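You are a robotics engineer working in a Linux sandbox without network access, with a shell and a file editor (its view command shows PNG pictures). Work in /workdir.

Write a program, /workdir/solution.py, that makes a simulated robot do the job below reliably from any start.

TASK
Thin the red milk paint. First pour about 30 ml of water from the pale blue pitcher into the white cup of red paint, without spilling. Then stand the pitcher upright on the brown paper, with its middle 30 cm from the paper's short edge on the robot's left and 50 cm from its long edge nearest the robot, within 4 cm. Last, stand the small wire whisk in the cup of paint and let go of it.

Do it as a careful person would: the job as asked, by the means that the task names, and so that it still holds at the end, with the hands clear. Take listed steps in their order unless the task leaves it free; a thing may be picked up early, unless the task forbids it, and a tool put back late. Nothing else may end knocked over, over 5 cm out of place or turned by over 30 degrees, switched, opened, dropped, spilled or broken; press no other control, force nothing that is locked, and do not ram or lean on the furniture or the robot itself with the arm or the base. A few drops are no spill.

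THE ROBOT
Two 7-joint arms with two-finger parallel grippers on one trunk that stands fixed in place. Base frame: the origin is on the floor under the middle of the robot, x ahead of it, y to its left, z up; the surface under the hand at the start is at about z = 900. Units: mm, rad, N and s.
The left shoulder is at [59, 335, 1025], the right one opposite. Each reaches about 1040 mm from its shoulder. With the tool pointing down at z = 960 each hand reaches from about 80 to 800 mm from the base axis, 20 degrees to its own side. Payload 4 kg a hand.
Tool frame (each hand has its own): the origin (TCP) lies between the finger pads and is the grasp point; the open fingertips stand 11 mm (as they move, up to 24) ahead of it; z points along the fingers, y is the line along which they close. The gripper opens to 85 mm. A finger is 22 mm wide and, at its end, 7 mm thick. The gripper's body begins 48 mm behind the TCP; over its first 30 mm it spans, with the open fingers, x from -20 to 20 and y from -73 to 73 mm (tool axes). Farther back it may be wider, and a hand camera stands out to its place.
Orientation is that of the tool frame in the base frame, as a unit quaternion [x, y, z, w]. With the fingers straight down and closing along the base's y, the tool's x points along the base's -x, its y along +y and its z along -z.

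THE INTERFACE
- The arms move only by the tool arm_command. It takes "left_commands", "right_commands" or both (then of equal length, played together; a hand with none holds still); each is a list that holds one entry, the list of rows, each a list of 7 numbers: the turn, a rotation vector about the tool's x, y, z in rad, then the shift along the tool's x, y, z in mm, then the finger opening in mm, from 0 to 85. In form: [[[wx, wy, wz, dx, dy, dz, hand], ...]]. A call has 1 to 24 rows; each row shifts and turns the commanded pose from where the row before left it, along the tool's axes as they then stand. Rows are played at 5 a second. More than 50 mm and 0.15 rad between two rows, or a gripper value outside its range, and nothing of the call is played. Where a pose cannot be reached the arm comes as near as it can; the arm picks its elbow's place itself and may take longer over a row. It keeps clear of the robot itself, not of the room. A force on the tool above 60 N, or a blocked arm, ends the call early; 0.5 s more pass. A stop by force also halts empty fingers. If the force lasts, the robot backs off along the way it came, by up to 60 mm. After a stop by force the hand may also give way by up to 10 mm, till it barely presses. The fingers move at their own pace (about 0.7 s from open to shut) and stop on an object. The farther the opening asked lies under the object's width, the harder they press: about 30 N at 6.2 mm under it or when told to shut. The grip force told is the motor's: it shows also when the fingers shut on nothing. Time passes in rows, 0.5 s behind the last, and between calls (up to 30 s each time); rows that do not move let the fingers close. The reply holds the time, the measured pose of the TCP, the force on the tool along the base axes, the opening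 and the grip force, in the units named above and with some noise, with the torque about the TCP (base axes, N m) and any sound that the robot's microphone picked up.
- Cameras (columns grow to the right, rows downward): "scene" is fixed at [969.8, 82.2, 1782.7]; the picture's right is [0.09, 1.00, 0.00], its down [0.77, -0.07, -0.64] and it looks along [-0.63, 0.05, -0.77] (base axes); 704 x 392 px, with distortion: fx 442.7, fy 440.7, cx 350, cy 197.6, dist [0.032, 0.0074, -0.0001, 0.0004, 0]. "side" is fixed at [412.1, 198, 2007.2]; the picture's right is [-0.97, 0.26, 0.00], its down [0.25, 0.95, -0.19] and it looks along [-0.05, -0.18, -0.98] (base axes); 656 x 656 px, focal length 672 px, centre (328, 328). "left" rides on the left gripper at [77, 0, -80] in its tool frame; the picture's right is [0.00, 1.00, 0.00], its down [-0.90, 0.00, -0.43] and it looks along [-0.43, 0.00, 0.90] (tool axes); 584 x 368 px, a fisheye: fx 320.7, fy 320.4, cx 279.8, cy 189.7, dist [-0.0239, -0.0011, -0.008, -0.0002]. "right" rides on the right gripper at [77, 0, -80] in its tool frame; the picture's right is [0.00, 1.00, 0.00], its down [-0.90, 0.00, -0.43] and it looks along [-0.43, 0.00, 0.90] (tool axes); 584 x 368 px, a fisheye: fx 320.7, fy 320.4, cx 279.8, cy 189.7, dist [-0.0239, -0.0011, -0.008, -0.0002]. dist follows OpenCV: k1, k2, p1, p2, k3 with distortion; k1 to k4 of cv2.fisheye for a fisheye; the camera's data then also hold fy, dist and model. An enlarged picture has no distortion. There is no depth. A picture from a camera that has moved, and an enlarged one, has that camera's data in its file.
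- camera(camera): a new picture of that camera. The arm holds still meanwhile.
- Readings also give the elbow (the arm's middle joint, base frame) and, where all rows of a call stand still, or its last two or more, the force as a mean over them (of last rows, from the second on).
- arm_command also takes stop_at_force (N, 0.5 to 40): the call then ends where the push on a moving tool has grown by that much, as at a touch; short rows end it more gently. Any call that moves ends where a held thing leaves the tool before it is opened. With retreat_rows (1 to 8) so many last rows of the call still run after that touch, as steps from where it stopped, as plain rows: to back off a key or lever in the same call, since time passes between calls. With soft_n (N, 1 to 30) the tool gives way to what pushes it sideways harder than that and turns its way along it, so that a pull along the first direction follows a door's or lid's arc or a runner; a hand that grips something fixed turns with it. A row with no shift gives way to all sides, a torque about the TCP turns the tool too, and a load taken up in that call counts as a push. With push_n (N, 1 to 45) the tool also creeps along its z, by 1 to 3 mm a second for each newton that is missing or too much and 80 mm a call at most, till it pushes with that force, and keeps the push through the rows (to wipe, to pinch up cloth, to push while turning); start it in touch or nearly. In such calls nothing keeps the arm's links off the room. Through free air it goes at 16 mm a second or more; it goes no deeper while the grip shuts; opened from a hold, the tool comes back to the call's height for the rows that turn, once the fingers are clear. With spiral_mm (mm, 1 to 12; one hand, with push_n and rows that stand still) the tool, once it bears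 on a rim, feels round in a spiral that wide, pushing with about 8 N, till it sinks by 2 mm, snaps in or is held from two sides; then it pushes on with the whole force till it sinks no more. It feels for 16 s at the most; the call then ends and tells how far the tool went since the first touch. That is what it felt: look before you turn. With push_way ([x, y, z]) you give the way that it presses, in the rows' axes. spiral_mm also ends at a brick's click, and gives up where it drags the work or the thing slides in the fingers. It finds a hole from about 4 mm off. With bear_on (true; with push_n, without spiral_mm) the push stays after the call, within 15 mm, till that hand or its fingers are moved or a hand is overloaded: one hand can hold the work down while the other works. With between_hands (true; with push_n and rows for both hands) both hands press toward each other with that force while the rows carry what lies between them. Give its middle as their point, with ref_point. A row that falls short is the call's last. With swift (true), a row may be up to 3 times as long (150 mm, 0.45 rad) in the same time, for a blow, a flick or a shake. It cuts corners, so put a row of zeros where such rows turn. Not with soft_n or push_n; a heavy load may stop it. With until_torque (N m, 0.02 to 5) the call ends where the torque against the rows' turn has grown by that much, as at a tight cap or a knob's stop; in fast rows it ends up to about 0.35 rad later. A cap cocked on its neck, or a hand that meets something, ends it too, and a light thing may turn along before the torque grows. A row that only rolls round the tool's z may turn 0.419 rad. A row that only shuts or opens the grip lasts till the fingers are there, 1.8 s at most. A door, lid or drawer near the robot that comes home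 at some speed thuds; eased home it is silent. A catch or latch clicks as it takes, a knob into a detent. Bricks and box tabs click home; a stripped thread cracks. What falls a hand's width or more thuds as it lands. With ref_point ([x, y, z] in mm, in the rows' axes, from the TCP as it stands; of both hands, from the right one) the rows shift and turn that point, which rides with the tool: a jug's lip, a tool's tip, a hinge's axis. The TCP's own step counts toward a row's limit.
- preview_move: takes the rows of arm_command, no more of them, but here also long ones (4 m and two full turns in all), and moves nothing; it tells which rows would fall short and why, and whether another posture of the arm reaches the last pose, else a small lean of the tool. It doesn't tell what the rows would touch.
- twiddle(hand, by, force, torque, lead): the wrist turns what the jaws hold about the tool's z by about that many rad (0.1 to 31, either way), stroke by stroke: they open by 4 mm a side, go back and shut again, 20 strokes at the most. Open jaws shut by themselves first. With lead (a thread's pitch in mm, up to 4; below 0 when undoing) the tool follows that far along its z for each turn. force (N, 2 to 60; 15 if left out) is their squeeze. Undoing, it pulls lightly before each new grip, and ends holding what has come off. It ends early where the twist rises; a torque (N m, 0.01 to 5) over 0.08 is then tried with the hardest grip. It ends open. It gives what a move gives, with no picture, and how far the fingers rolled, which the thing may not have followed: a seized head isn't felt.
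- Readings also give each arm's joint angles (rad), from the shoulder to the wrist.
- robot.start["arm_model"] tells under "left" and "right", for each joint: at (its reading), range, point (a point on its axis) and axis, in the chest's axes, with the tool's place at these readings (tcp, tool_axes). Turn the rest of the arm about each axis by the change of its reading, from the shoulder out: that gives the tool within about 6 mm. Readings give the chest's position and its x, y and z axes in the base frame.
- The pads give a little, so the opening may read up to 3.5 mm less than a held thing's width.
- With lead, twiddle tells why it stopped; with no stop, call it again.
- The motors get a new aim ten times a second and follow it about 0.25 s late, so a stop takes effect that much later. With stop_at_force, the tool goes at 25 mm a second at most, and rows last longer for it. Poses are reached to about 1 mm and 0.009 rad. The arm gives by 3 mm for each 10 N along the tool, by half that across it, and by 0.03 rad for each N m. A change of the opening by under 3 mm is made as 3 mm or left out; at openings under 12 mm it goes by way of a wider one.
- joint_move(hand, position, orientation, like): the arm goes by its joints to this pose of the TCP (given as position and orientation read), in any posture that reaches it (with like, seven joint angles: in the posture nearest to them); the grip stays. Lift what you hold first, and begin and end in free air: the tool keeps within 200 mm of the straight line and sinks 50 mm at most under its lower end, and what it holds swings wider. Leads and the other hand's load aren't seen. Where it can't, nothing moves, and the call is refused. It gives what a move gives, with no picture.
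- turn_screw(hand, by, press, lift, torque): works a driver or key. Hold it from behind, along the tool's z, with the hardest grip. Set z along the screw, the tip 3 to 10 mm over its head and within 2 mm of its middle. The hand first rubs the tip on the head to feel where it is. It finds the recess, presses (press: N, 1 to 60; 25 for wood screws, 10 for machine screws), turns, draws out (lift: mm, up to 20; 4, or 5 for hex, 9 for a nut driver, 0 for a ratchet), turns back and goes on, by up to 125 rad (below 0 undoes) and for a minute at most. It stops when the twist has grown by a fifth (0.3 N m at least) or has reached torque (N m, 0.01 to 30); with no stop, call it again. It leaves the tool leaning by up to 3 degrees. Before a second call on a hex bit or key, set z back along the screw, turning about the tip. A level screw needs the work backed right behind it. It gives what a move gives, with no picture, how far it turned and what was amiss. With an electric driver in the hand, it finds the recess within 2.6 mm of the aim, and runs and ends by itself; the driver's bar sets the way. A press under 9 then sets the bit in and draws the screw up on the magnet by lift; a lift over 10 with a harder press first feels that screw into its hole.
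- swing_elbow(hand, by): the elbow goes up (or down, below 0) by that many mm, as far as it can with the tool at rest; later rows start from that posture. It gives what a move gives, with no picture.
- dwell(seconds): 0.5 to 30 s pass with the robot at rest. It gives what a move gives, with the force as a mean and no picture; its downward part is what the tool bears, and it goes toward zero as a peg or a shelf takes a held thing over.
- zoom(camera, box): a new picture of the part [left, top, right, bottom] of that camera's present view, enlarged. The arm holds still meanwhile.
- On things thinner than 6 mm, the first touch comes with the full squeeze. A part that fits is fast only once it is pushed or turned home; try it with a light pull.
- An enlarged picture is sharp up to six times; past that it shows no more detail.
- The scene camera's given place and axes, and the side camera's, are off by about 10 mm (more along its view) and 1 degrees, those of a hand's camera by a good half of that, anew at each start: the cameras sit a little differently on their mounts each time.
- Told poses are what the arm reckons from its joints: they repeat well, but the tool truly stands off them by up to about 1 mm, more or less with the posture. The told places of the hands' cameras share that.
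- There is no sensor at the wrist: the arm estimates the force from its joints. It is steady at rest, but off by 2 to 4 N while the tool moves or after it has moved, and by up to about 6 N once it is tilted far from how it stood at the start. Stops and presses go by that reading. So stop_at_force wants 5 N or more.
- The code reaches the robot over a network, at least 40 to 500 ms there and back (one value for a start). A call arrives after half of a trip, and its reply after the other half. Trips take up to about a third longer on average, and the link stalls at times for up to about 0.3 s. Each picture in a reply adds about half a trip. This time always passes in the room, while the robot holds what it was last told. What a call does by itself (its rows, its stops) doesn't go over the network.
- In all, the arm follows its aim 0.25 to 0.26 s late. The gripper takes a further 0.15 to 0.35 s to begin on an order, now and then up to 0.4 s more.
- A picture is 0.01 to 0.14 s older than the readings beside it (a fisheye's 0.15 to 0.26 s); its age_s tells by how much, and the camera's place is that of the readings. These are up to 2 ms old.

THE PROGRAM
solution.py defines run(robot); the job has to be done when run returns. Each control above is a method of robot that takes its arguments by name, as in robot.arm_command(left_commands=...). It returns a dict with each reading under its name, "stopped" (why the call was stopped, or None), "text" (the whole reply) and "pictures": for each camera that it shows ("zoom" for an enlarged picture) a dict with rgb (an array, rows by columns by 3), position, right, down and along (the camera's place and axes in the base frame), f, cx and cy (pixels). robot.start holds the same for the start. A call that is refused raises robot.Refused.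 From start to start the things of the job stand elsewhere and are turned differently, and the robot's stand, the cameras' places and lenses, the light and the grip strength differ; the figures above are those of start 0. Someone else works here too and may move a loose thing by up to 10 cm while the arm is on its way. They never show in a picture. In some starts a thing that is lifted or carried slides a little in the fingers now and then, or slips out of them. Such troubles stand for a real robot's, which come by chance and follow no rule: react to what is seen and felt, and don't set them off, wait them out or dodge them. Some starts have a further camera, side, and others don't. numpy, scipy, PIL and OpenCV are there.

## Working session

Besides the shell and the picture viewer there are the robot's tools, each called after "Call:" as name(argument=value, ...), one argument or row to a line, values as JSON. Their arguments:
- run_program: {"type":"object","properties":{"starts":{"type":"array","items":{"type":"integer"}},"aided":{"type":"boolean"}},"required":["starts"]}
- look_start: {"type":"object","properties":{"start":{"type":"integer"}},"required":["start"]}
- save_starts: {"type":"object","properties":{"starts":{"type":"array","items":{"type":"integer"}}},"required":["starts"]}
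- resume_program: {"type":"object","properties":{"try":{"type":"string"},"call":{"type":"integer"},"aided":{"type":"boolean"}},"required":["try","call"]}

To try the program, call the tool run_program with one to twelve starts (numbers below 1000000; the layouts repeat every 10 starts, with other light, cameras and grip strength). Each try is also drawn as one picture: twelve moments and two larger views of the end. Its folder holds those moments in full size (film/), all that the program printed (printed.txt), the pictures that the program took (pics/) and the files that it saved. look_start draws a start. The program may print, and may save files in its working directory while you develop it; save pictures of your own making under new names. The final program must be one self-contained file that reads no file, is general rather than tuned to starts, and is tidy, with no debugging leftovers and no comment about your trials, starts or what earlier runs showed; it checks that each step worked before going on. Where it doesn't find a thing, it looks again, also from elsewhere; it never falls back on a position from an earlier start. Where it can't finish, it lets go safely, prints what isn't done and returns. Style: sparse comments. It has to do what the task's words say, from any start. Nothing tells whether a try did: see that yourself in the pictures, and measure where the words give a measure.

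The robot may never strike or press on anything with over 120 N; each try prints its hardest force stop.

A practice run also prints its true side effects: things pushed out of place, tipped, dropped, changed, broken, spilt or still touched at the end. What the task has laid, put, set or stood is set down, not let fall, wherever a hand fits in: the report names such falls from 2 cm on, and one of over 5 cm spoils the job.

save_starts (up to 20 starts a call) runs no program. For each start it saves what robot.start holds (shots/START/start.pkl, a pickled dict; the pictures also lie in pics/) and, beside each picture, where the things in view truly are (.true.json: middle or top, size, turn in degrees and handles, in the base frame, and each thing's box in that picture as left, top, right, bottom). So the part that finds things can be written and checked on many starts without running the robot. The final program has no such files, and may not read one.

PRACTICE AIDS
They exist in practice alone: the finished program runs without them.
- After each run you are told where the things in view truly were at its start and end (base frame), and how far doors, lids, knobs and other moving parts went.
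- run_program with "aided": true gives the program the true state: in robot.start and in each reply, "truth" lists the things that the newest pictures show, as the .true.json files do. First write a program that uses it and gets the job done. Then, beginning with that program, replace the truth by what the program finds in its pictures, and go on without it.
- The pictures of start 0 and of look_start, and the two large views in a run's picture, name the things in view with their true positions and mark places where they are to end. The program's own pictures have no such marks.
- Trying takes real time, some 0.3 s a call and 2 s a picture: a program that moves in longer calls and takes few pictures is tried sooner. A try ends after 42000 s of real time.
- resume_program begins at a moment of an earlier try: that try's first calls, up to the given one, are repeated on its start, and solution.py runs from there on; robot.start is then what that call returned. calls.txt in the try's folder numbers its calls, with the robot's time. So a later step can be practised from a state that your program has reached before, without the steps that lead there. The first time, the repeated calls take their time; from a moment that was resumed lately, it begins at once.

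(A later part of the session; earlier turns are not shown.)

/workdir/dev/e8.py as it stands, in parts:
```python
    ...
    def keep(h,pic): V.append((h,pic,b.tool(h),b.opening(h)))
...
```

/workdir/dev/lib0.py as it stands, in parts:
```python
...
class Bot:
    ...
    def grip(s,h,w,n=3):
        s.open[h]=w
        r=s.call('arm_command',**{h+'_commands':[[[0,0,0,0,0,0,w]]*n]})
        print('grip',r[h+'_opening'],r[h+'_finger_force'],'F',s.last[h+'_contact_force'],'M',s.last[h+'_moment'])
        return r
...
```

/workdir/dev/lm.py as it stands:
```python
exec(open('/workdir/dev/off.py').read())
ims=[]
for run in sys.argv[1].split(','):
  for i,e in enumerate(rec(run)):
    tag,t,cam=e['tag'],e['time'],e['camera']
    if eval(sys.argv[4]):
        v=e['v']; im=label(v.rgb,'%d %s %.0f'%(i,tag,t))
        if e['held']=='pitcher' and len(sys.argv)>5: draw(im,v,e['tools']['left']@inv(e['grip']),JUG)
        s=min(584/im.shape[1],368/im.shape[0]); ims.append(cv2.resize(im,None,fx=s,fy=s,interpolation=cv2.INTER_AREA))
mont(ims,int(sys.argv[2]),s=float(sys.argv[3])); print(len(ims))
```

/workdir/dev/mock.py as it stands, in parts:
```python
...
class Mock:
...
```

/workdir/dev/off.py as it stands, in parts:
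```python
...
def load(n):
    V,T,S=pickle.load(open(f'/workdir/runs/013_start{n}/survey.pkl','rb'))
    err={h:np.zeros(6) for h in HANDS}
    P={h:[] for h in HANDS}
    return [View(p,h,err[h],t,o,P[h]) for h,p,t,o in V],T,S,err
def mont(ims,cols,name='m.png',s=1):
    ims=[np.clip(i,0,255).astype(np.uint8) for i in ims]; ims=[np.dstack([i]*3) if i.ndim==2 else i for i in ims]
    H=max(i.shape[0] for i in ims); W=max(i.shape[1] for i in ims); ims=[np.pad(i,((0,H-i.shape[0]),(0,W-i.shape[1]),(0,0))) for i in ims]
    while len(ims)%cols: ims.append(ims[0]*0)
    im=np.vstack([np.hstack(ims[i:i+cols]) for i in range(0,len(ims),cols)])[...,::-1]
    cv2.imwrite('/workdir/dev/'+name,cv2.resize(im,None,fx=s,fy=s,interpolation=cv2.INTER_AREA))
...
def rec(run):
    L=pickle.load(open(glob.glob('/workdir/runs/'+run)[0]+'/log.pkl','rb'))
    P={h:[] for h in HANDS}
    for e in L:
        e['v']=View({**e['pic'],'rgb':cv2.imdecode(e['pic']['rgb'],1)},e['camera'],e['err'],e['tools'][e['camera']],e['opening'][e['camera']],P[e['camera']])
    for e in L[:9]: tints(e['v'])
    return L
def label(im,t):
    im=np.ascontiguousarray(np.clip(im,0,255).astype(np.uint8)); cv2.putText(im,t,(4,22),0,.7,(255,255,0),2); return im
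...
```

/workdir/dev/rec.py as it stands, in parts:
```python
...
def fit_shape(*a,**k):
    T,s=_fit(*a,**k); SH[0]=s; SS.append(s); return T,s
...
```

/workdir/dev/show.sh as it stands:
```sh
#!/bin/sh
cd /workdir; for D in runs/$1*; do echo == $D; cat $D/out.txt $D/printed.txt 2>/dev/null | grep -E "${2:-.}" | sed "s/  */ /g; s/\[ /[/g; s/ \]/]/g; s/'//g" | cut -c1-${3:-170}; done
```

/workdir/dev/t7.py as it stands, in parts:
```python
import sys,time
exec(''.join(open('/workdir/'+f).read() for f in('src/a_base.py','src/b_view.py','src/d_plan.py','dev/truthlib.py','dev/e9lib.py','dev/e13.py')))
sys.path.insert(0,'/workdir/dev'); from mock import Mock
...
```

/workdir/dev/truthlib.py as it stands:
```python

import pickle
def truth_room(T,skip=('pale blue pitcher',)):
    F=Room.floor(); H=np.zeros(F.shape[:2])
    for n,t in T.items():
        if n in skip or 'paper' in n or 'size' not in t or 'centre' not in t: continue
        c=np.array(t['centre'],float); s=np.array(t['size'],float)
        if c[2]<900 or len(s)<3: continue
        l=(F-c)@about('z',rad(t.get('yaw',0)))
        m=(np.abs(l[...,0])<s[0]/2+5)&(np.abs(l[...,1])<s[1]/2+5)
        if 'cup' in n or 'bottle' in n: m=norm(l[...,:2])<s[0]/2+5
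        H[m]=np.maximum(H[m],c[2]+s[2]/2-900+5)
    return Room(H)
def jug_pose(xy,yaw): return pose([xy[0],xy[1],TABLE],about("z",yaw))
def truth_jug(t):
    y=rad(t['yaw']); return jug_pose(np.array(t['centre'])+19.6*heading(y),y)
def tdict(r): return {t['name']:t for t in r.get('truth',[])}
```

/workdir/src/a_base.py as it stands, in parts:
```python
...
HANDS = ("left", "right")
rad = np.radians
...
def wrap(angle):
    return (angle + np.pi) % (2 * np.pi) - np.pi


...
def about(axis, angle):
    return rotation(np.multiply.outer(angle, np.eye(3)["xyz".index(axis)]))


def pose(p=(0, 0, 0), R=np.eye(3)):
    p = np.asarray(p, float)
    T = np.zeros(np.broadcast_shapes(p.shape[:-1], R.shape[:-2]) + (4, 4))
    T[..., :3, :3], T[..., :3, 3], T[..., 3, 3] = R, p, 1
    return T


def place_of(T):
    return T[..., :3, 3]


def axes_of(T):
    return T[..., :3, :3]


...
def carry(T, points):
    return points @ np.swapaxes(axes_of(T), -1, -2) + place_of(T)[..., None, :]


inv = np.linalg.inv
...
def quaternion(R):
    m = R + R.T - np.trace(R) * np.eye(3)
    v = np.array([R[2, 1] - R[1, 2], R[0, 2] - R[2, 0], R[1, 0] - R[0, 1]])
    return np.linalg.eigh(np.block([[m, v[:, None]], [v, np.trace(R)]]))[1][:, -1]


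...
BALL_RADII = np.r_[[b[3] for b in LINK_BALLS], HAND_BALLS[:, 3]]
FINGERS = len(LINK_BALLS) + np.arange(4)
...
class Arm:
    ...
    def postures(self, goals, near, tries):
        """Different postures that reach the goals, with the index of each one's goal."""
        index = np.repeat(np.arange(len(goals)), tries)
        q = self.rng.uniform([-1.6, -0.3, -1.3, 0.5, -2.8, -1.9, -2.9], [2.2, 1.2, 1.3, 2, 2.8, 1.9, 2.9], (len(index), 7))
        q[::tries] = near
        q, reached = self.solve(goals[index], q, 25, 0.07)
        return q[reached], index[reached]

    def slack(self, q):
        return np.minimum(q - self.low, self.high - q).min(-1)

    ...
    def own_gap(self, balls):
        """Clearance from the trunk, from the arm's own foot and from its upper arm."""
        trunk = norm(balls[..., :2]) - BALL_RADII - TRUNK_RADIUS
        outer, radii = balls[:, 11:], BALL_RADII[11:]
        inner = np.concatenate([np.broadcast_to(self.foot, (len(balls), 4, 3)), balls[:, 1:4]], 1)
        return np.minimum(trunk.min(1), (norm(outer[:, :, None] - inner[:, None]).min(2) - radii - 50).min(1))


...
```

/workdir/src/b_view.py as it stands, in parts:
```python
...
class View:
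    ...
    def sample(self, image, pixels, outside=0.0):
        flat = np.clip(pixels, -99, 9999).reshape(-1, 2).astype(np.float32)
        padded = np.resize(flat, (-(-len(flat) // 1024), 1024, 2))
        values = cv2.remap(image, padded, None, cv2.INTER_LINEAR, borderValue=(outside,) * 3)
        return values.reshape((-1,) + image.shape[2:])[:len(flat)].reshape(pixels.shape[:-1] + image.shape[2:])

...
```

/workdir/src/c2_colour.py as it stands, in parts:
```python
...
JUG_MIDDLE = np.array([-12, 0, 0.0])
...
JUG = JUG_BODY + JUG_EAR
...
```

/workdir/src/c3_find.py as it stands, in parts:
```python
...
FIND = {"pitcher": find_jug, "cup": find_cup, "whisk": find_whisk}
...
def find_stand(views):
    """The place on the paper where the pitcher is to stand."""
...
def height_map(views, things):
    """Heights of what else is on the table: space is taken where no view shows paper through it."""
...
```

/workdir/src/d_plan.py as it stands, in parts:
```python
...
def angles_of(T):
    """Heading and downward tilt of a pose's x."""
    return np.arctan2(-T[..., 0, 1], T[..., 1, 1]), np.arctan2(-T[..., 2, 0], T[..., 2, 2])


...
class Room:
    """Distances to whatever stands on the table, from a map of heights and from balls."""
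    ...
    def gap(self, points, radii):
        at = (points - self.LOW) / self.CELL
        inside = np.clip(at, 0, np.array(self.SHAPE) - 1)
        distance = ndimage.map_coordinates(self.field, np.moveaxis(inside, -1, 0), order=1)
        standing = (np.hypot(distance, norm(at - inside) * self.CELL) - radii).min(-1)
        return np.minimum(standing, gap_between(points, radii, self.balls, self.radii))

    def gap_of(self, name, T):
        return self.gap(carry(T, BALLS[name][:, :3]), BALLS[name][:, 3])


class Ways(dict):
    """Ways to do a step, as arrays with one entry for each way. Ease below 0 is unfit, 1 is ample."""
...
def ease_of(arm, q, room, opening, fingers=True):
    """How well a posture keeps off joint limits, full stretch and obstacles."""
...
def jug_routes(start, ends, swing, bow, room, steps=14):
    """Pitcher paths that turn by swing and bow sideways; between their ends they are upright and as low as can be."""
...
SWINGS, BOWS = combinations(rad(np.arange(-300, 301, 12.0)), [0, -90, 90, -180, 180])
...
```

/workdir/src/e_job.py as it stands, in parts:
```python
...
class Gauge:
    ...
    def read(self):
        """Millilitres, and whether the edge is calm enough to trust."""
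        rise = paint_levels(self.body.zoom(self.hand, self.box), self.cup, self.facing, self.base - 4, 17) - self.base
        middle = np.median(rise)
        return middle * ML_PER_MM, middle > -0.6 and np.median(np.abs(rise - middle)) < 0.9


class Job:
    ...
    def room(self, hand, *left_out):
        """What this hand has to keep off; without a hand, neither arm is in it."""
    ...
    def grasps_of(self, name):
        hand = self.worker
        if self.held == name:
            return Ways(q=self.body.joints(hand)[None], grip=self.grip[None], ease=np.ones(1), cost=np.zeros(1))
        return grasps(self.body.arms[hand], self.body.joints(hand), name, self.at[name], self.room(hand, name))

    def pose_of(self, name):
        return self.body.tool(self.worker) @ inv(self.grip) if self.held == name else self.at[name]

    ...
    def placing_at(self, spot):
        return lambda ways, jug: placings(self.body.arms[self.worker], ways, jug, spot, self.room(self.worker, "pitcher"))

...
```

```bash
cd /workdir; for s in 100 101 102 104 105 106 108 109 54; do dev/show.sh 029_start$s 'grip|travel|STOP.*(left the|blocked|above)|Trying|way |search|Stopped|REF|SOUND|whisk share|end real|Could' 125 | sed -E 's/grip (.) err (\[[^]]*\]) yaw ([-0-9.]+) tilt ([0-9.]+\/[0-9]+) sh \[([0-9]+)[^]]*\] turn (\[[^]]*\]) open ([0-9.]+) z (.*)/g\1 y\3 t\4 s\5 \6 o\7 z\8/; s/whisk share ([0-9.]+).*/whisk share \1/' | tr '\n' ';' | sed 's/; */; /g'; echo; echo; done
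```

```text
== runs/029_start100; 62.3 travel right {index: 54.0, bearing: -90, ease: 0.9, cost: 0.88}; 81.4 travel left {index: 9.0, yaw: 3, ease: 0.63, cost: 0.77}; 94.3 g1 y0.5 t2.1/2 s91 [1.3 -1.3 -1.2] o59.7 z15; 96.4 way pitcher {yaw: 3, swing: -1.68, ease: 0.57, cost: 0.16} open 59.7; 100.7 g1 y0.9 t1.5/0 s86 [1.8 0.2 -1.3] o59.7 z63; 105.2 g1 y0.6 t30.3/30 s81 [0.8 -1.9 -1.6] o59.7 z76; 109.0 g1 y0.8 t38.8/37 s54 [1. -2.5 -1.1] o59.7 z78; 109.0 g2 y2.7 t37.8/37 s51 [1.8 -1.5 -2.8] o59.7 z78; 114.7 g2 y3.7 t45.9/44 s53 [2.6 -2.6 -3.1] o59.7 z82; 118.2 way pitcher {swing: 0.42, ease: 1.0, cost: 0.19} open 59.7; 121.9 g1 y0.0 t20.9/20 s88 [1.1 -1.4 -1.4] o59.7 z74; 125.7 g1 y0.6 t0.7/1 s89 [1.4 -1. -1.1] o59.7 z64; 129.5 g1 y0.4 t0.3/0 s87 [1.4 -1.4 -0.9] o59.7 z18; 147.9 travel left {index: 2.0, handle: 150, roll: -50, ease: 0.35, cost: 0.2}; 160.8 way whisk {handle: 150, roll: -50, ease: 0.35, cost: 0.11} open 10.0; 174.9 whisk share 0.72; 189.1 end real 9.6 min; 

== runs/029_start101; 70.6 travel right {index: 53.0, bearing: -100, ease: 1.0, cost: 0.85}; 90.3 travel left {index: 6.0, yaw: 161, ease: 0.0, cost: 0.26}; 102.5 g1 y1.1 t1.9/0 s81 [-1. -1.5 -1.5] o59.7 z21; 107.0 g1 y1.6 t0.9/2 s84 [-1.5 -2.7 -2.3] o59.7 z18; 109.3 g1 y1.9 t1.0/3 s82 [-2.3 -2.6 -2.] o59.7 z18; 111.3 g1 y1.5 t0.4/3 s84 [-2.2 -2.5 -1.8] o59.7 z18; Trying again: found no way on with the pitcher.; 130.9 travel left {index: 6.0, yaw: 170, ease: 0.37, cost: 0.23}; 142.1 g1 y1.0 t2.2/1 s81 [-0.9 -1.4 -1.2] o59.7 z22; 143.7 way pitcher {yaw: 170, swing: 1.05, ease: 0.85, cost: 0.07} open 59.1; 147.3 g1 y1.9 t0.4/2 s79 [-1.2 -1.8 -1.3] o59.1 z17; 151.3 g1 y1.2 t29.1/27 s82 [-2.5 -2.7 -1.9] o59.1 z60; 154.9 g1 y2.9 t38.5/35 s84 [-2.5 -3.3 -2.1] o59.1 z80; 154.9 g2 y2.4 t35.2/35 s75 [-0.4 0.1 0.2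] o59.1 z77; 160.0 g2 y-1.1 t44.6/45 s70 [-1.3 0.4 0.8] o59.1 z79; 163.3 way pitcher {swing: 0.21, ease: 1.0, cost: 0.01} open 59.1; 166.3 g1 y1.4 t22.5/22 s80 [-1. -1. -0.8] o59.1 z49; 170.2 g1 y2.1 t0.7/1 s80 [-1. -2.1 -1.6] o59.1 z19; 172.7 g1 y2.1 t1.5/2 s80 [-2.2 -2.5 -1.6] o59.1 z16; 190.7 travel left {index: 0.0, handle: 15, roll: 25, ease: 0.33, cost: 0.12}; 202.6 way whisk {handle: 15, roll: 25, ease: 0.31, cost: 0.03} open 10.0; 221.3 whisk share 0.60; 242.9 end real 12.7 min; 

== runs/029_start102; 68.9 travel right {index: 48.0, bearing: -120, ease: 0.88, cost: 0.67}; 95.7 travel left {index: 6.0, yaw: -165, ease: 1.0, cost: 0.4}; 108.2 g1 y0.2 t1.3/0 s78 [1. 0.8 -1.2] o59.6 z26; 110.0 way pitcher {yaw: -165, swing: -1.05, ease: 1.0, cost: 0.09} open 59.6; 113.2 g1 y1.3 t4.8/5 s83 [-1.9 -2.2 -1.4] o59.6 z37; 116.8 g1 y1.3 t28.5/28 s83 [-2.3 -2.3 -1.1] o59.6 z57; 120.6 g1 y0.5 t37.6/37 s82 [-2.3 -1.9 -0.7] o59.6 z77; 120.6 g2 y1.4 t37.1/37 s60 [-0.7 -1.3 -0.7] o59.6 z77; 125.3 g2 y0.9 t44.7/45 s59 [-0.5 -1.3 -0.5] o59.6 z80; 128.4 way pitcher {swing: 0.84, ease: 1.0, cost: 0.18} open 59.6; 132.2 g1 y1.2 t21.9/21 s81 [-0.7 -2.4 -1.6] o59.6 z77; 136.3 g1 y1.8 t0.8/2 s83 [-1.2 -2.8 -2.2] o59.6 z47; 138.9 g1 y1.4 t1.5/2 s81 [-1. -1.5 -2.7] o59.6 z29; 156.3 travel left {index: 2.0, handle: 30, roll: 25, ease: 0.35, cost: 0.11}; 167.5 way whisk {handle: 45, roll: 50, ease: 0.36, cost: 0.11} open 9.9; 185.1 whisk share 0.55; 206.8 end real 11.4 min; 

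== runs/029_start104; 67.5 travel right {index: 59.0, bearing: -70, ease: 0.84, cost: 0.81}; 101.3 travel left {index: 5.0, yaw: -152, ease: 0.56, cost: 0.24}; 115.4 g1 y-0.1 t2.1/3 s75 [-2. -0.5 -0.8] o58.9 z19; 117.3 way pitcher {yaw: -152, swing: 0.84, ease: 0.73, cost: 0.06} open 58.9; 120.5 g1 y0.3 t0.1/1 s75 [-2.1 -0.8 -0.9] o58.9 z32; 124.6 g1 y0.3 t28.5/29 s77 [-2.1 -1.1 -1.] o58.9 z59; 128.1 g1 y-0.1 t37.9/38 s76 [-2.3 -0.9 -1.] o58.9 z75; 128.1 g2 y-0.5 t38.7/38 s65 [-4.7 -1.7 -1.1] o58.9 z78; 135.1 g2 y1.2 t44.7/45 s65 [-4.5 -1.4 -0.9] o58.9 z80; 139.1 way pitcher {swing: -1.05, ease: 0.79, cost: 0.2} open 58.9; 142.8 g1 y1.3 t21.5/21 s77 [-3. -1.7 -1.2] o58.9 z75; 147.5 g1 y0.3 t0.5/1 s76 [-3.1 -1.3 -1.2] o58.9 z63; 151.7 g1 y0.8 t0.7/1 s76 [-2.8 -0.8 -1.] o58.9 z35; 179.3 travel left {index: 0.0, handle: 45, roll: 25, ease: 0.34, cost: 0.24}; 193.1 way whisk {handle: 45, roll: 25, ease: 0.34, cost: 0.03} open 9.9; 211.9 whisk share 0.89; 228.0 end real 12.2 min; 

== runs/029_start105; 73.7 travel right {index: 52.0, bearing: -100, ease: 0.84, cost: 0.87}; 103.0 travel left {index: 3.0, yaw: 159, ease: 0.18, cost: 0.84}; 116.7 g1 y0.2 t5.0/2 s80 [4.5 -1.4 -0.1] o59.7 z16; 119.0 g1 y-0.8 t0.3/4 s84 [4.5 -2.1 0.5] o59.7 z19; 120.8 way pitcher {yaw: 171, swing: 1.68, ease: 0.44, cost: 0.29} open 59.7; 124.7 g1 y1.0 t3.0/3 s81 [6.5 -0.2 -1.3] o59.7 z61; 129.2 g1 y-0.9 t30.1/29 s83 [4.6 -2.3 -0.] o59.7 z93; 133.6 g1 y-0.7 t38.8/37 s85 [4.5 -3.1 0.6] o59.7 z77; 133.6 g2 y3.2 t30.4/37 s55 [2.6 5.2 -5.7] o59.7 z72; 142.6 g2 y5.8 t47.8/51 s59 [1.6 2.4 -2.9] o59.7 z84; 146.6 way pitcher {swing: -1.05, ease: 1.0, cost: 0.06} open 59.7; 150.1 g1 y2.9 t23.8/26 s76 [2.7 1.5 -2.5] o59.7 z49; 154.9 g1 y2.4 t3.5/3 s74 [6. -0.2 -2.3] o59.7 z29; 158.1 g1 y0.2 t1.9/5 s76 [4.5 -1.1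 -0.9] o59.7 z22; 183.1 travel left {index: 0.0, handle: 15, roll: 25, ease: 0.35, cost: 0.17}; 196.3 way whisk {handle: 15, roll: 25, ease: 0.36, cost: 0.03} open 10.1; 215.9 whisk share 0.59; 231.2 end real 14.1 min; 

== runs/029_start106; 60.2 travel right {index: 63.0, bearing: -50, ease: 0.86, cost: 1.13}; 83.4 travel left {index: 1.0, yaw: 3, ease: 0.58, cost: 0.39}; 96.5 g1 y-0.3 t4.3/0 s80 [4. -1.6 0.7] o59.6 z21; 98.5 g1 y-1.3 t0.1/5 s81 [3.9 -1.9 1.3] o59.6 z19; 100.2 way pitcher {yaw: 3, swing: -0.63, ease: 0.62, cost: 0.17} open 59.6; 104.8 g1 y-0.5 t2.1/5 s81 [2.7 -0.4 0.1] o59.6 z77; 109.2 g1 y-1.1 t32.8/29 s76 [5.4 -4.4 0.9] o59.2 z92; 113.4 g1 y-2.5 t38.7/34 s54 [5.5 -5. 0.9] o59.2 z76; 113.4 g2 y-2.5 t38.7/34 s33 [5.5 -5. 0.9] o59.2 z76; 118.7 g2 y-2.8 t44.8/40 s34 [5.5 -5. 0.9] o59.2 z80; 122.3 way pitcher {swing: 0.42, ease: 0.39, cost: 0.2} open 59.2; 126.3 g1 y-3.0 t21.4/17 s80 [6.6 -5.2 1.9] o59.2 z79; 130.4 g1 y-1.1 t3.6/5 s80 [7.2 -2. -0.9] o59.2 z61; 135.2 g1 y-1.1 t0.5/2 s83 [7.1 -2.7 -0.9] o59.2 z19; 154.8 travel left {index: 0.0, handle: -165, roll: -25, ease: 0.3, cost: 0.12}; 167.6 way whisk {handle: -165, roll: -25, ease: 0.36, cost: 0.03} open 10.0; 181.6 whisk share 0.80; 199.4 end real 10.2 min; 

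== runs/029_start108; 77.1 travel left {index: 2.0, ease: 1.0, cost: 0.21}; 91.2 g1 y-0.4 t1.4/1 s82 [-1.3 -0.1 1.4] o59.3 z21; 93.0 way pitcher {swing: -1.47, ease: 1.0, cost: 0.04} open 59.3; 96.6 g1 y-0.1 t2.7/2 s84 [-3.8 -1.2 2.4] o59.3 z15; 101.2 g1 y-0.4 t0.5/1 s85 [-3.7 -1.4 2.3] o59.3 z16; 104.3 STOP arm_command stopped in row 8 (left hand): the held thing left the tool; the commanded pose i; 116.4 searching pitcher share 0.83; 125.6 search pitcher err [-0.4 -0.4 0.] yaw 1.2 tilt 0.0/0; Trying again: the pitcher is not in the hand.; 142.7 travel right {index: 56.0, bearing: -80, ease: 0.82, cost: 0.97}; 162.9 travel left {index: 7.0, yaw: 10, ease: 0.68, cost: 0.4}; 176.3 g1 y0.7 t2.0/1 s80 [1.9 1.1 -1.2] o59.3 z20; 178.3 way pitcher {yaw: 9, swing: -1.88, ease: 0.47, cost: 0.22} open 59.3; 182.8 g1 y0.3 t1.5/2 s84 [2.6 2.7 -1.4] o59.3 z65; 187.4 g1 y-9.1 t34.1/31 s69 [-0.7 -3.1 7.2] o59.3 z108; 191.3 g1 y-10.0 t37.9/35 s49 [-0.7 -3.1 7.2] o59.3 z77; 191.3 g2 y0.9 t36.2/35 s50 [3.9 -1.7 -3.] o59.3 z76; 198.8 g2 y1.9 t45.0/44 s49 [3.9 -1.7 -3.] o59.3 z81; 202.5 way pitcher {swing: 0.84, ease: 1.0, cost: 0.21} open 59.3; 206.6 g1 y-0.1 t20.9/20 s74 [1.6 -1.3 -2.8] o59.3 z89; 210.7 g1 y0.7 t2.2/1 s82 [3.4 -0.3 -2.3] o59.3 z64; 214.6 g1 y0.5 t3.9/3 s85 [7.2 -0.9 -3.8] o59.3 z11; 233.9 travel left {index: 2.0, handle: 165, roll: -25, ease: 0.36, cost: 0.14}; 246.9 way whisk {handle: 165, roll: -25, ease: 0.36, cost: 0.03} open 9.9; 261.1 whisk share 0.75; 276.7 end real 15.7 min; 

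== runs/029_start109; 74.4 travel right {index: 48.0, bearing: -120, ease: 0.85, cost: 0.68}; 95.5 travel left {index: 2.0, yaw: 155, ease: 0.63, cost: 0.28}; 109.3 g1 y-0.1 t0.4/0 s84 [-0.6 -0.2 1.3] o59.5 z22; 111.2 way pitcher {yaw: 155, swing: -2.51, ease: 0.5, cost: 0.11} open 59.5; 115.8 g1 y-0.8 t0.6/0 s83 [-0.6 -0.3 1.1] o59.5 z16; 121.2 g1 y-0.4 t28.2/28 s84 [-0.8 -0.2 1.1] o59.5 z61; 126.1 g1 y-0.3 t38.2/38 s83 [-0.9 -0.6 1.1] o59.5 z76; 126.1 g2 y-0.1 t37.8/38 s65 [-1. -0.1 0.8] o59.5 z77; 131.7 g2 y0.2 t45.2/45 s68 [-0.9 -0.8 1.1] o59.5 z80; 135.3 way pitcher {swing: 0.42, ease: 0.28, cost: 0.27} open 59.5; 139.9 g1 y-0.5 t21.2/21 s84 [-0.8 -0.5 1.] o59.5 z106; 144.2 g1 y0.1 t0.2/1 s84 [-1. -0.3 1.1] o59.5 z79; 148.3 g1 y0.0 t0.4/1 s82 [-1.1 -0.3 1.2] o59.5 z17; 166.5 travel left {index: 2.0, handle: 0, roll: 25, ease: 0.35, cost: 0.11}; 179.6 way whisk {handle: 0, roll: 25, ease: 0.35, cost: 0.03} open 9.9; 198.8 whisk share 0.58; 220.0 end real 11.5 min; 

== runs/029_start54; 69.7 travel right {index: 51.0, bearing: -110, ease: 1.0, cost: 0.8}; 101.0 travel left {index: 5.0, yaw: 172, ease: 0.76, cost: 0.26}; 113.7 g1 y1.4 t4.3/8 s83 [4.2 -1.7 0.1] o61.2 z20; 115.5 g1 y0.2 t4.0/4 s88 [3.3 -5.6 1.4] o61.2 z3; 117.6 g1 y-0.1 t6.2/6 s94 [-2.6 -6.8 0.3] o61.2 z15; 120.5 way pitcher {yaw: 171, swing: 0.21, ease: 0.76, cost: 0.06} open 61.2; 124.0 g1 y0.3 t0.1/0 s94 [-2.8 -7. 0.4] o61.2 z49; 128.7 g1 y0.0 t28.6/28 s91 [-2.6 -7.1 0.5] o61.2 z59; 132.9 g1 y0.4 t37.2/37 s94 [-2.6 -6.9 0.6] o61.2 z76; 132.9 g2 y0.6 t36.5/37 s70 [-1.9 -6.1 0.9] o61.2 z76; 138.7 g2 y0.2 t43.4/45 s73 [-1.5 -4.5 1.5] o60.8 z78; Trying again: found no way on with the pitcher.; 170.4 travel left {index: 5.0, ease: 0.9, cost: 0.05}; 183.1 g1 y0.3 t1.2/0 s77 [1.1 0.8 0.5] o58.9 z21; 184.9 way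 pitcher {swing: 0.0, ease: 1.0, cost: 0.03} open 58.9; 188.2 g1 y0.1 t0.4/1 s76 [1.4 0.7 0.4] o58.9 z19; 191.0 g1 y-0.1 t0.3/2 s77 [1.4 1. 0.6] o58.9 z33; 194.6 g1 y0.3 t0.2/2 s77 [1.4 0.8 0.5] o58.9 z34; 217.0 travel left {index: 2.0, handle: 15, roll: 25, ease: 0.36, cost: 0.15}; 230.2 way whisk {handle: 15, roll: 25, ease: 0.36, cost: 0.03} open 10.1; 249.3 whisk share 0.53; 276.9 end real 13.7 min; 
```

```bash
cd /workdir; python -W ignore dev/lm.py 029_start103 3 0.9 "t>150 and tag=='see_grip'" 1
```

```text
8
```

View /workdir/dev/m.png

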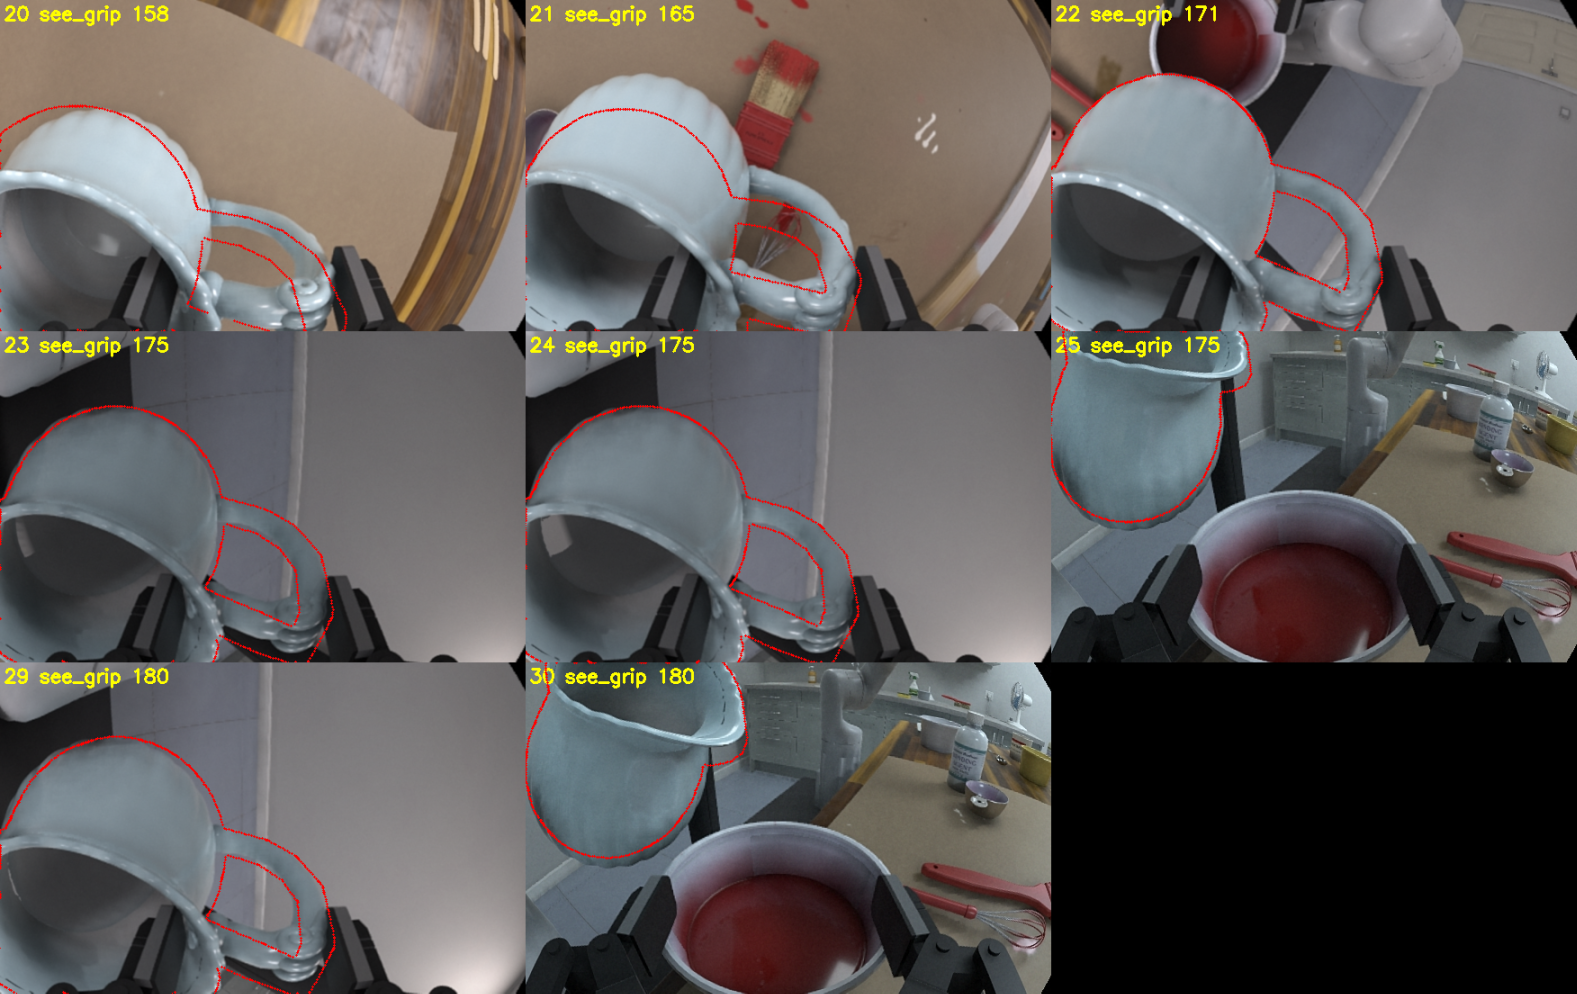

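```bash
cd /workdir; cat > dev/t26.py <<'E'
exec(open('/workdir/dev/off.py').read())
ims=[]; R={}
for n in range(100,110):
    L=rec('029_start%d'%n); V=[e['v'] for e in L[:9]]; at={k:f(V) for k,f in FIND.items()}; st=find_stand(V)
    H=height_map(V,at); R[n]=(at,st,H)
    im=cv2.applyColorMap(np.clip(H*1.6,0,255).astype(np.uint8),cv2.COLORMAP_JET)[...,::-1].copy(); im=cv2.resize(im,None,fx=4,fy=4,interpolation=0)
    P=lambda p:tuple((((p-Room.LOW)[1::-1]/10+.5)*4).astype(int))
    cv2.circle(im,P(st),27,(255,255,255),1); cv2.circle(im,P(place_of(at['pitcher'])),27,(255,255,0),1); cv2.circle(im,P(place_of(at['cup'])),24,(255,0,255),1)
    ims.append(label(im[:,60:480],str(n)))
pickle.dump(R,open('/workdir/dev/rooms2.pkl','wb')); mont(ims,4,s=.9)
E
python -W ignore dev/t26.py
```

```text
(no output)
```

View /workdir/dev/m.png

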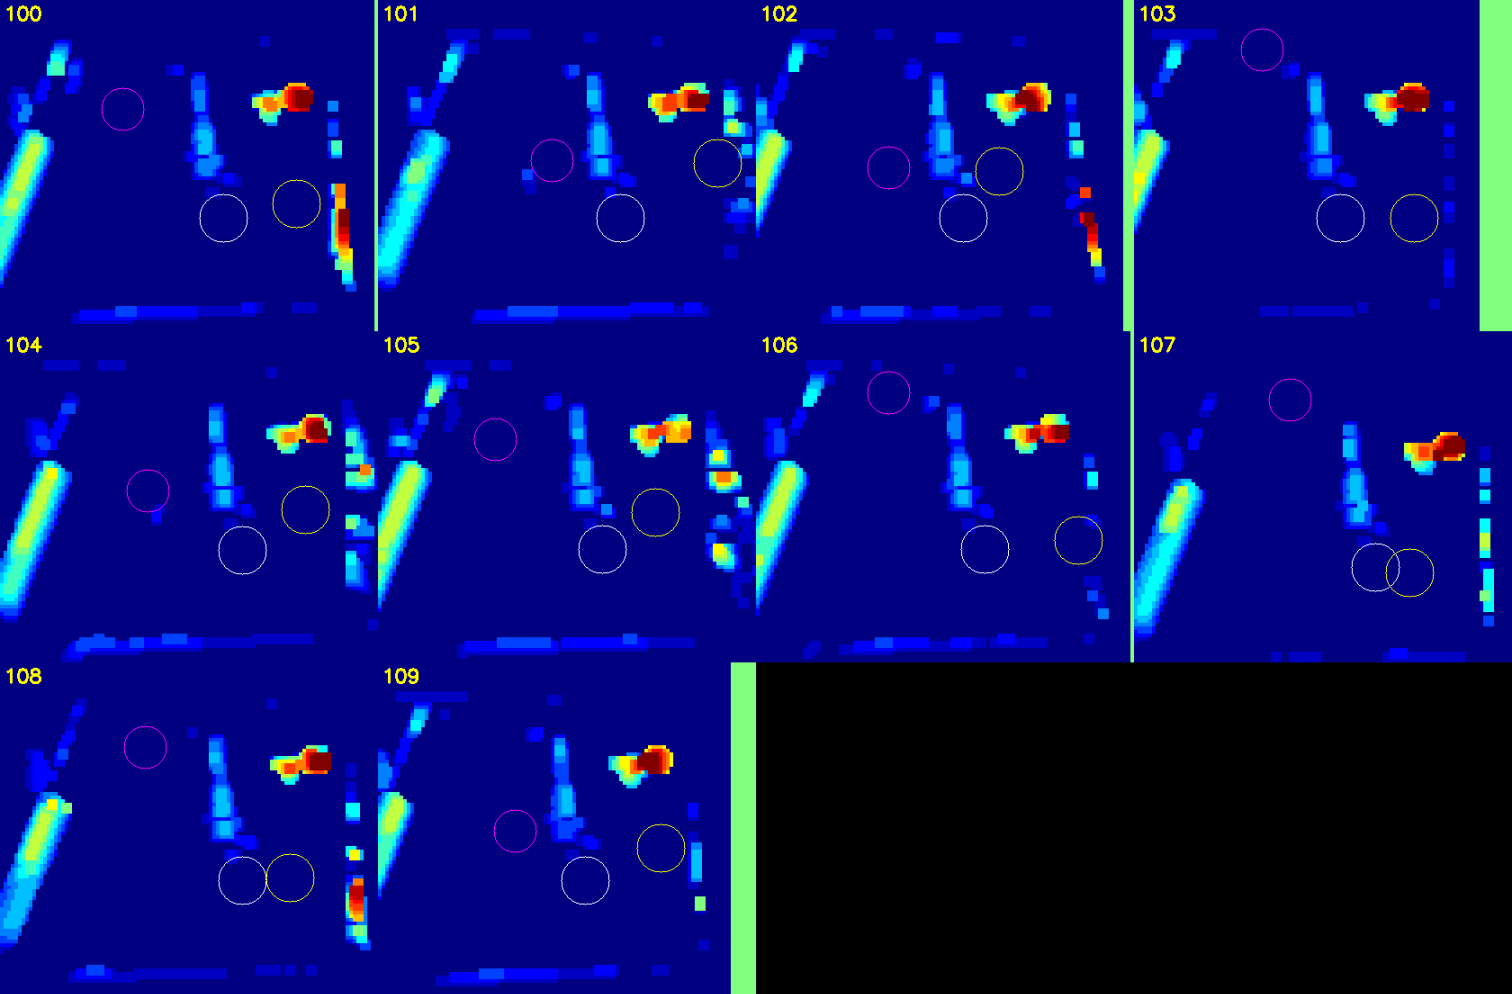

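```bash
cd /workdir; cat dev/mock.py | head -40; cat > dev/joblib.py <<'E'
exec(open('/workdir/dev/off.py').read()); exec(compile(open('/workdir/src/e_job.py').read(),'e_job','exec'))
sys.path.insert(0,'/workdir/dev'); from mock import Mock
np.set_printoptions(linewidth=200,suppress=True,precision=2)
D=lambda a:np.round(np.degrees(wrap(np.array(a)))).astype(int)
R=pickle.load(open('/workdir/dev/rooms2.pkl','rb'))
def state(n,e):
    j=Job(Mock(n%10)); _,j.stand,H=R[100+n%10]; j.fixed=Room(H); j.at=dict(e['at']); j.held=e['held']; j.grip=e['grip']
    for h in HANDS:
        j.body.now[h+'_joint angles']=e['q'][h]; j.body.now[h+'_position']=place_of(e['tools'][h]); j.body.now[h+'_orientation']=quaternion(axes_of(e['tools'][h])); j.body.now[h+'_opening']=e['opening'][h]
    if e['bearing'] is not None: j.hold=Ways(bearing=e['bearing'])
    return j
E
cat > dev/t27.py <<'E'
exec(open('/workdir/dev/joblib.py').read())
for n,t in ((107,192.7),(54,132.9),(107,223.6)):
    L=rec('029_start%d'%n); e=[e for e in L if e['time']<=t+.1][-1]; j=state(n,e); arm=j.body.arms['left']; room=j.room('left','pitcher'); jug=j.pose_of('pitcher')
    print(n,e['tag'],e['q']['left'],place_of(jug),D(angles_of(jug)))
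    turned = about("z", angles_of(jug)[0] + SWINGS)
    routes = jug_routes(jug, pose(j.stand - turned @ JUG_MIDDLE, turned), SWINGS, BOWS, room)
    print(' routes fit',(routes.ease>0).sum(),routes.ease.max(),'by bow',[(routes.ease[BOWS==b]>0).sum() for b in (0,-90,90,-180,180)])
    k=np.flatnonzero((SWINGS==SWINGS[np.abs(SWINGS).argmin()])&(BOWS==0))[0]
    print(' gaps',room.gap_of('pitcher',routes.route[k]),place_of(routes.route[k])[:,2]-900)
    g=j.grasps_of('pitcher'); w=j.placing_at(j.stand)(g,jug); print(' grasps',len(g.ease),'ways',len(w.ease),(w.ease>0).sum(),w.ease.max(initial=-9))
    if j.held: print(' ease now',ease_of(arm,g.q,room,60), 'died at',np.bincount((np.abs(np.diff(w.postures,axis=1)).sum(2)>0).sum(1)))
E
python -W ignore dev/t27.py
```

```text
import pickle,glob,json,numpy as np
class Mock:
    class Refused(Exception): pass
    def __init__(s,n):
        s.start=pickle.load(open(f'/workdir/shots/{n}/start.pkl','rb')); T={}
        for f in glob.glob(f'/workdir/shots/{n}/pics/*.true.json'):
            for t in json.load(open(f))['things']: T[t['name']]=t
        s.start['truth']=list(T.values()); s.T=T
    def camera(s,camera): return {'truth':s.start['truth'],'pictures':s.start['pictures']}
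    def joint_move(s,hand,position,orientation,like): return {'stopped':None,hand+'_position':position,hand+'_orientation':orientation,hand+'_joint angles':like}
107 see_grip [ 1.21  0.4   0.26  1.52  2.07 -1.23  0.17] [ 120.96 -249.91  978.61] [47 40]
 routes fit 102 1.0 by bow [np.int64(0), np.int64(0), np.int64(51), np.int64(0), np.int64(51)]
 gaps [ 20.41  28.57   0.22 -27.73 -31.53  -3.95   3.44  35.85  30.58  16.41  13.13  13.    20.34  51.    18.  ] [ 78.59 138.59 138.59 135.66 121.53 108.35  96.19  85.11  63.    63.    63.    63.    63.    63.    18.  ]
 grasps 1 ways 102 0 -0.007891449205022993
 ease now [1.] died at [ 0  0 17 18 14  6  4  2  3  1  1  0  0 21 15]
54 see_grip [ 0.66  0.88 -0.82  0.72 -1.82 -1.33  0.49] [ 675.43 -168.46  976.1 ] [171  37]
 routes fit 255 1.0 by bow [np.int64(51), np.int64(51), np.int64(51), np.int64(51), np.int64(51)]
 gaps [28.05 32.69 35.6  39.54 41.28 34.12 27.63 21.77 18.   17.97 17.44 12.92 12.35 13.15 15.48] [76.1  76.1  76.1  73.32 59.9  47.33 35.66 24.94 18.   18.   18.   18.   18.   18.   18.  ]
 grasps 1 ways 200 0 -0.012147940021727116
 ease now [1.] died at [ 0 22 34 21 43 27 15 12  8  4  2  2  2  2  0  0  6]
107 confirm [ 0.93  0.68  0.4   0.78  2.68 -1.58 -0.58] [472.91 -91.02 900.  ] [84  0]
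 routes fit 255 1.0 by bow [np.int64(51), np.int64(51), np.int64(51), np.int64(51), np.int64(51)]
 gaps [18.   18.   18.   24.33 25.8  29.67 19.97 16.15 14.2  16.55 24.27 28.97 23.12 26.94 18.  ] [18. 18. 18. 33. 48. 63. 63. 63. 63. 63. 63. 48. 33. 33. 18.]
 grasps 18 ways 3600 0 -6.133727043405868e-05
```

```bash
cd /workdir; cat >> dev/joblib.py <<'E'
def terms(arm,q,room,opening,fingers=True):
    balls = arm.balls(q, opening); keep = np.ones(len(BALL_RADII), bool); keep[:3], keep[FINGERS] = False, fingers
    return np.array([(arm.slack(q) - 0.08) / 0.25, (np.abs(q[:, 3]) - 0.2) / 0.4, (arm.own_gap(balls) - 25) / 50,(room.gap(balls[:, keep], BALL_RADII[keep]) - 8) / 30]).T
def deaths(arm,w,room):
    import collections
    st=(np.abs(np.diff(w.postures,axis=1)).sum(2)>0).sum(1); q=w.postures[:,-1]; T=terms(arm,q,room,60); c=collections.Counter()
    for k in range(len(st)):
        if w.ease[k]>0: c['ok']+=1; continue
        why='unreached' if T[k].min()>0 else ['slack%d'%np.minimum(q[k]-arm.low,arm.high-q[k]).argmin(),'stretch','own','room'][T[k].argmin()]
        c[(int(st[k])//3*3,why)]+=1
    return sorted(c.items(),key=str)
E
cat > dev/t27.py <<'E'
exec(open('/workdir/dev/joblib.py').read())
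for n,t in ((107,192.7),(54,132.9),(107,223.6)):
    L=rec('029_start%d'%n); e=[e for e in L if e['time']<=t+.1][-1]; j=state(n,e); arm=j.body.arms['left']; room=j.room('left','pitcher'); jug=j.pose_of('pitcher')
    g=j.grasps_of('pitcher'); w=j.placing_at(j.stand)(g,jug); print(n,deaths(arm,w,room))
    print('  swings',np.unique(D(w.swing)), 'holder elbow etc',j.body.balls('right')[[6,11,13,20]].round())
E
python -W ignore dev/t27.py
```

```text
107 [((0, 'slack5'), 17), ((12, 'slack4'), 5), ((12, 'slack5'), 7), ((12, 'stretch'), 24), ((3, 'slack4'), 21), ((3, 'slack5'), 17), ((6, 'slack4'), 9), ((9, 'slack4'), 2)]
  swings [-180 -168 -156 -144 -132 -120 -108  -96  -84  -72  -60  -48  -36  -24  -12    0   12   24   36   48   60   72   84   96  108  120  132  144  156  168] holder elbow etc [[ 366. -546. 1217.]
 [ 499. -332. 1028.]
 [ 409. -258. 1013.]
 [ 343. -203. 1001.]]
54 [((0, 'room'), 7), ((0, 'stretch'), 49), ((12, 'room'), 1), ((12, 'slack6'), 2), ((12, 'stretch'), 1), ((15, 'slack5'), 1), ((15, 'slack6'), 1), ((15, 'stretch'), 4), ((3, 'room'), 7), ((3, 'stretch'), 84), ((6, 'slack5'), 2), ((6, 'slack6'), 4), ((6, 'stretch'), 29), ((9, 'slack5'), 4), ((9, 'slack6'), 3), ((9, 'stretch'), 1)]
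  swings [-180 -168 -156 -144 -132 -120 -108  -96  -84  -72  -60  -48  -36  -24  -12    0   12   24   36   48   60   72   84   96  108  120  132  144  156  168] holder elbow etc [[ 258. -527. 1340.]
 [ 391. -444. 1067.]
 [ 430. -338. 1036.]
 [ 459. -259. 1013.]]
107 [((0, 'slack5'), 1), ((0, 'slack6'), 149), ((0, 'stretch'), 887), ((0, 'unreached'), 2), ((12, 'slack4'), 3), ((12, 'slack5'), 95), ((12, 'slack6'), 6), ((12, 'stretch'), 505), ((3, 'slack4'), 20), ((3, 'slack5'), 268), ((3, 'slack6'), 142), ((3, 'stretch'), 690), ((6, 'slack4'), 19), ((6, 'slack5'), 220), ((6, 'slack6'), 73), ((6, 'stretch'), 1), ((9, 'slack4'), 9), ((9, 'slack5'), 172), ((9, 'slack6'), 18), ((9, 'stretch'), 320)]
  swings [-180 -168 -156 -144 -132 -120 -108  -96  -84  -72  -60  -48  -36  -24  -12    0   12   24   36   48   60   72   84   96  108  120  132  144  156  168] holder elbow etc [[ 366. -545. 1217.]
 [ 499. -332. 1028.]
 [ 409. -258. 1012.]
 [ 343. -202. 1001.]]
```

```bash
cd /workdir; python - <<'E'
def sub(f,a,b,n=1):
    s=open(f).read(); assert s.count(a)>=1,(f,a); open(f,'w').write(s.replace(a,b) if n==0 else s.replace(a,b,n))
sub('src/b_view.py','(-(-len(flat) // 1024), 1024, 2))','(len(flat) // 1024 + 1, 1024, 2))')
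E
cat > dev/t28.py <<'E'
exec(open('/workdir/dev/off.py').read())
np.set_printoptions(linewidth=200,suppress=True,precision=1)
def err(e,T):
    t=e['truth']['pale blue pitcher']; yaw,tilt=angles_of(T); c=(carry(T,np.array([[-19.6,0,78.]]))[0]-t['centre'])@about('z',yaw)
    return np.r_[c,np.degrees(wrap(yaw-rad(t['yaw']))),np.degrees(np.arccos(min(T[2,2],1)))-t['tilt']]
def fit(e,grip,free,swings=(0,)):
    tool=e['tools']['left']; shape=[carry(inv(grip),p) for p in JUG]; swings=rad(swings)
    F=[fit_shape([e['v']],'blue',shape,tool@pose(R=about('y',s)),free) for s in swings]
    T,s=F[np.argmax([s for _,s in F]-.45*np.abs(swings))]; return grip@inv(T)@tool,s
res=collections.defaultdict(list)
for run in sys.argv[1].split(','):
    L=rec(run); prev=None; print(run)
    for i,e in enumerate(L):
        if e['tag']!='see_grip' : 
            if e['tag']=='confirm': prev=None
            continue
        if e['camera']!='left' or (L[i-1]['tag']=='see_grip' and L[i-1]['time']==e['time']): continue
        tool=e['tools']['left']
        if prev is None: g0=e['grip']; prev=True; F0,_=fit(e,g0,[4,2,5,.06,.15,.06]); 
        a,s=fit(e,g0,[4,2,5,.06,.15,.06]); b,s2=fit(e,g0,[2,1,3,.02,.06,.02]); c=g0@inv(F0)@a
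        E=[err(e,tool@inv(g)) for g in (g0,a,b,c)]
        res['all'].append(np.r_[s,s2,np.ravel(E),e['truth']['pale blue pitcher']['tilt']])
        if len(sys.argv)>2: print('%3d %.2f'%(i,s),*[x for x in E])
pickle.dump(res,open('/tmp/r_%s.pkl'%sys.argv[1][-1],'wb'))
E
python -W ignore dev/t28.py 029_start100,029_start101,029_start102,029_start104 >/dev/null & python -W ignore dev/t28.py 029_start105,029_start106,029_start107,029_start108,029_start109 > /dev/null; wait; python - <<'E'
import pickle,numpy as np
np.set_printoptions(linewidth=200,suppress=True,precision=1)
A=np.array(sum([pickle.load(open('/tmp/r_%s.pkl'%k,'rb'))['all'] for k in '49'],[])); print(A.shape)
for name,m in (('share>.72',A[:,0]>.72),('share<.72',A[:,0]<=.72),('tilted good',(A[:,0]>.72)&(A[:,-1]>20))):
    print(name,m.sum())
    for k,n in enumerate(['none','loose','tight','biascorr']):
        E=A[m][:,2+5*k:7+5*k]; print('  ',n,'mean',E.mean(0),'rms',np.sqrt((E**2).mean(0)),'max',np.abs(E).max(0))
E
```

```text
(85, 23)
share>.72 77
   none mean [ 1.1  0.2  1.8 -0.1  0. ] rms [2.2 1.1 3.1 1.4 1.3] max [ 8.9  4.1 14.4  3.7  5.5]
   loose mean [ 0.   0.3 -0.1  0.3  0.4] rms [1.2 1.5 1.6 1.2 1.4] max [2.7 2.9 5.2 3.1 4.3]
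   tight mean [-0.1  0.3 -0.   0.3  0.2] rms [1.1 1.5 1.6 1.2 1. ] max [2.9 3.1 4.9 3.4 3.2]
   biascorr mean [ 0.4  0.2  0.2 -0.1  0.5] rms [1.2 1.3 1.6 1.4 1.4] max [4.2 3.2 4.2 5.3 4.7]
share<.72 8
   none mean [ 1.4  0.8  1.  -2.4 -0.4] rms [1.7 1.  1.3 3.5 0.5] max [2.9 1.5 2.3 5.9 0.8]
   loose mean [ 0.2  0.9  0.9 -2.3  1.8] rms [2.  2.1 2.  4.8 2.3] max [3.5 4.8 3.6 8.7 4.7]
   tight mean [-0.1  0.9  1.  -2.5  1.3] rms [2.  2.1 1.9 4.5 1.9] max [3.9 5.  3.6 8.6 4.3]
   biascorr mean [ 1.8  0.1  1.6 -4.   1.7] rms [2.4 1.7 2.4 6.2 2.2] max [ 4.9  3.5  4.1 10.8  4. ]
tilted good 25
   none mean [ 2.   0.1  1.4  0.5 -0.7] rms [3.3 1.  2.4 1.7 0.9] max [8.9 1.7 6.8 3.7 1.7]
   loose mean [0.5 0.5 0.1 0.4 1. ] rms [1.4 1.6 1.3 1.5 1.3] max [2.2 2.9 3.  3.1 2.9]
   tight mean [0.3 0.5 0.2 0.5 0.5] rms [1.3 1.6 1.3 1.6 0.9] max [2.3 2.9 3.1 3.4 2.3]
   biascorr mean [ 0.9  0.5 -0.2 -0.1  0.5] rms [1.6 1.2 1.8 2.1 0.9] max [4.2 2.2 3.8 5.3 2.2]
```

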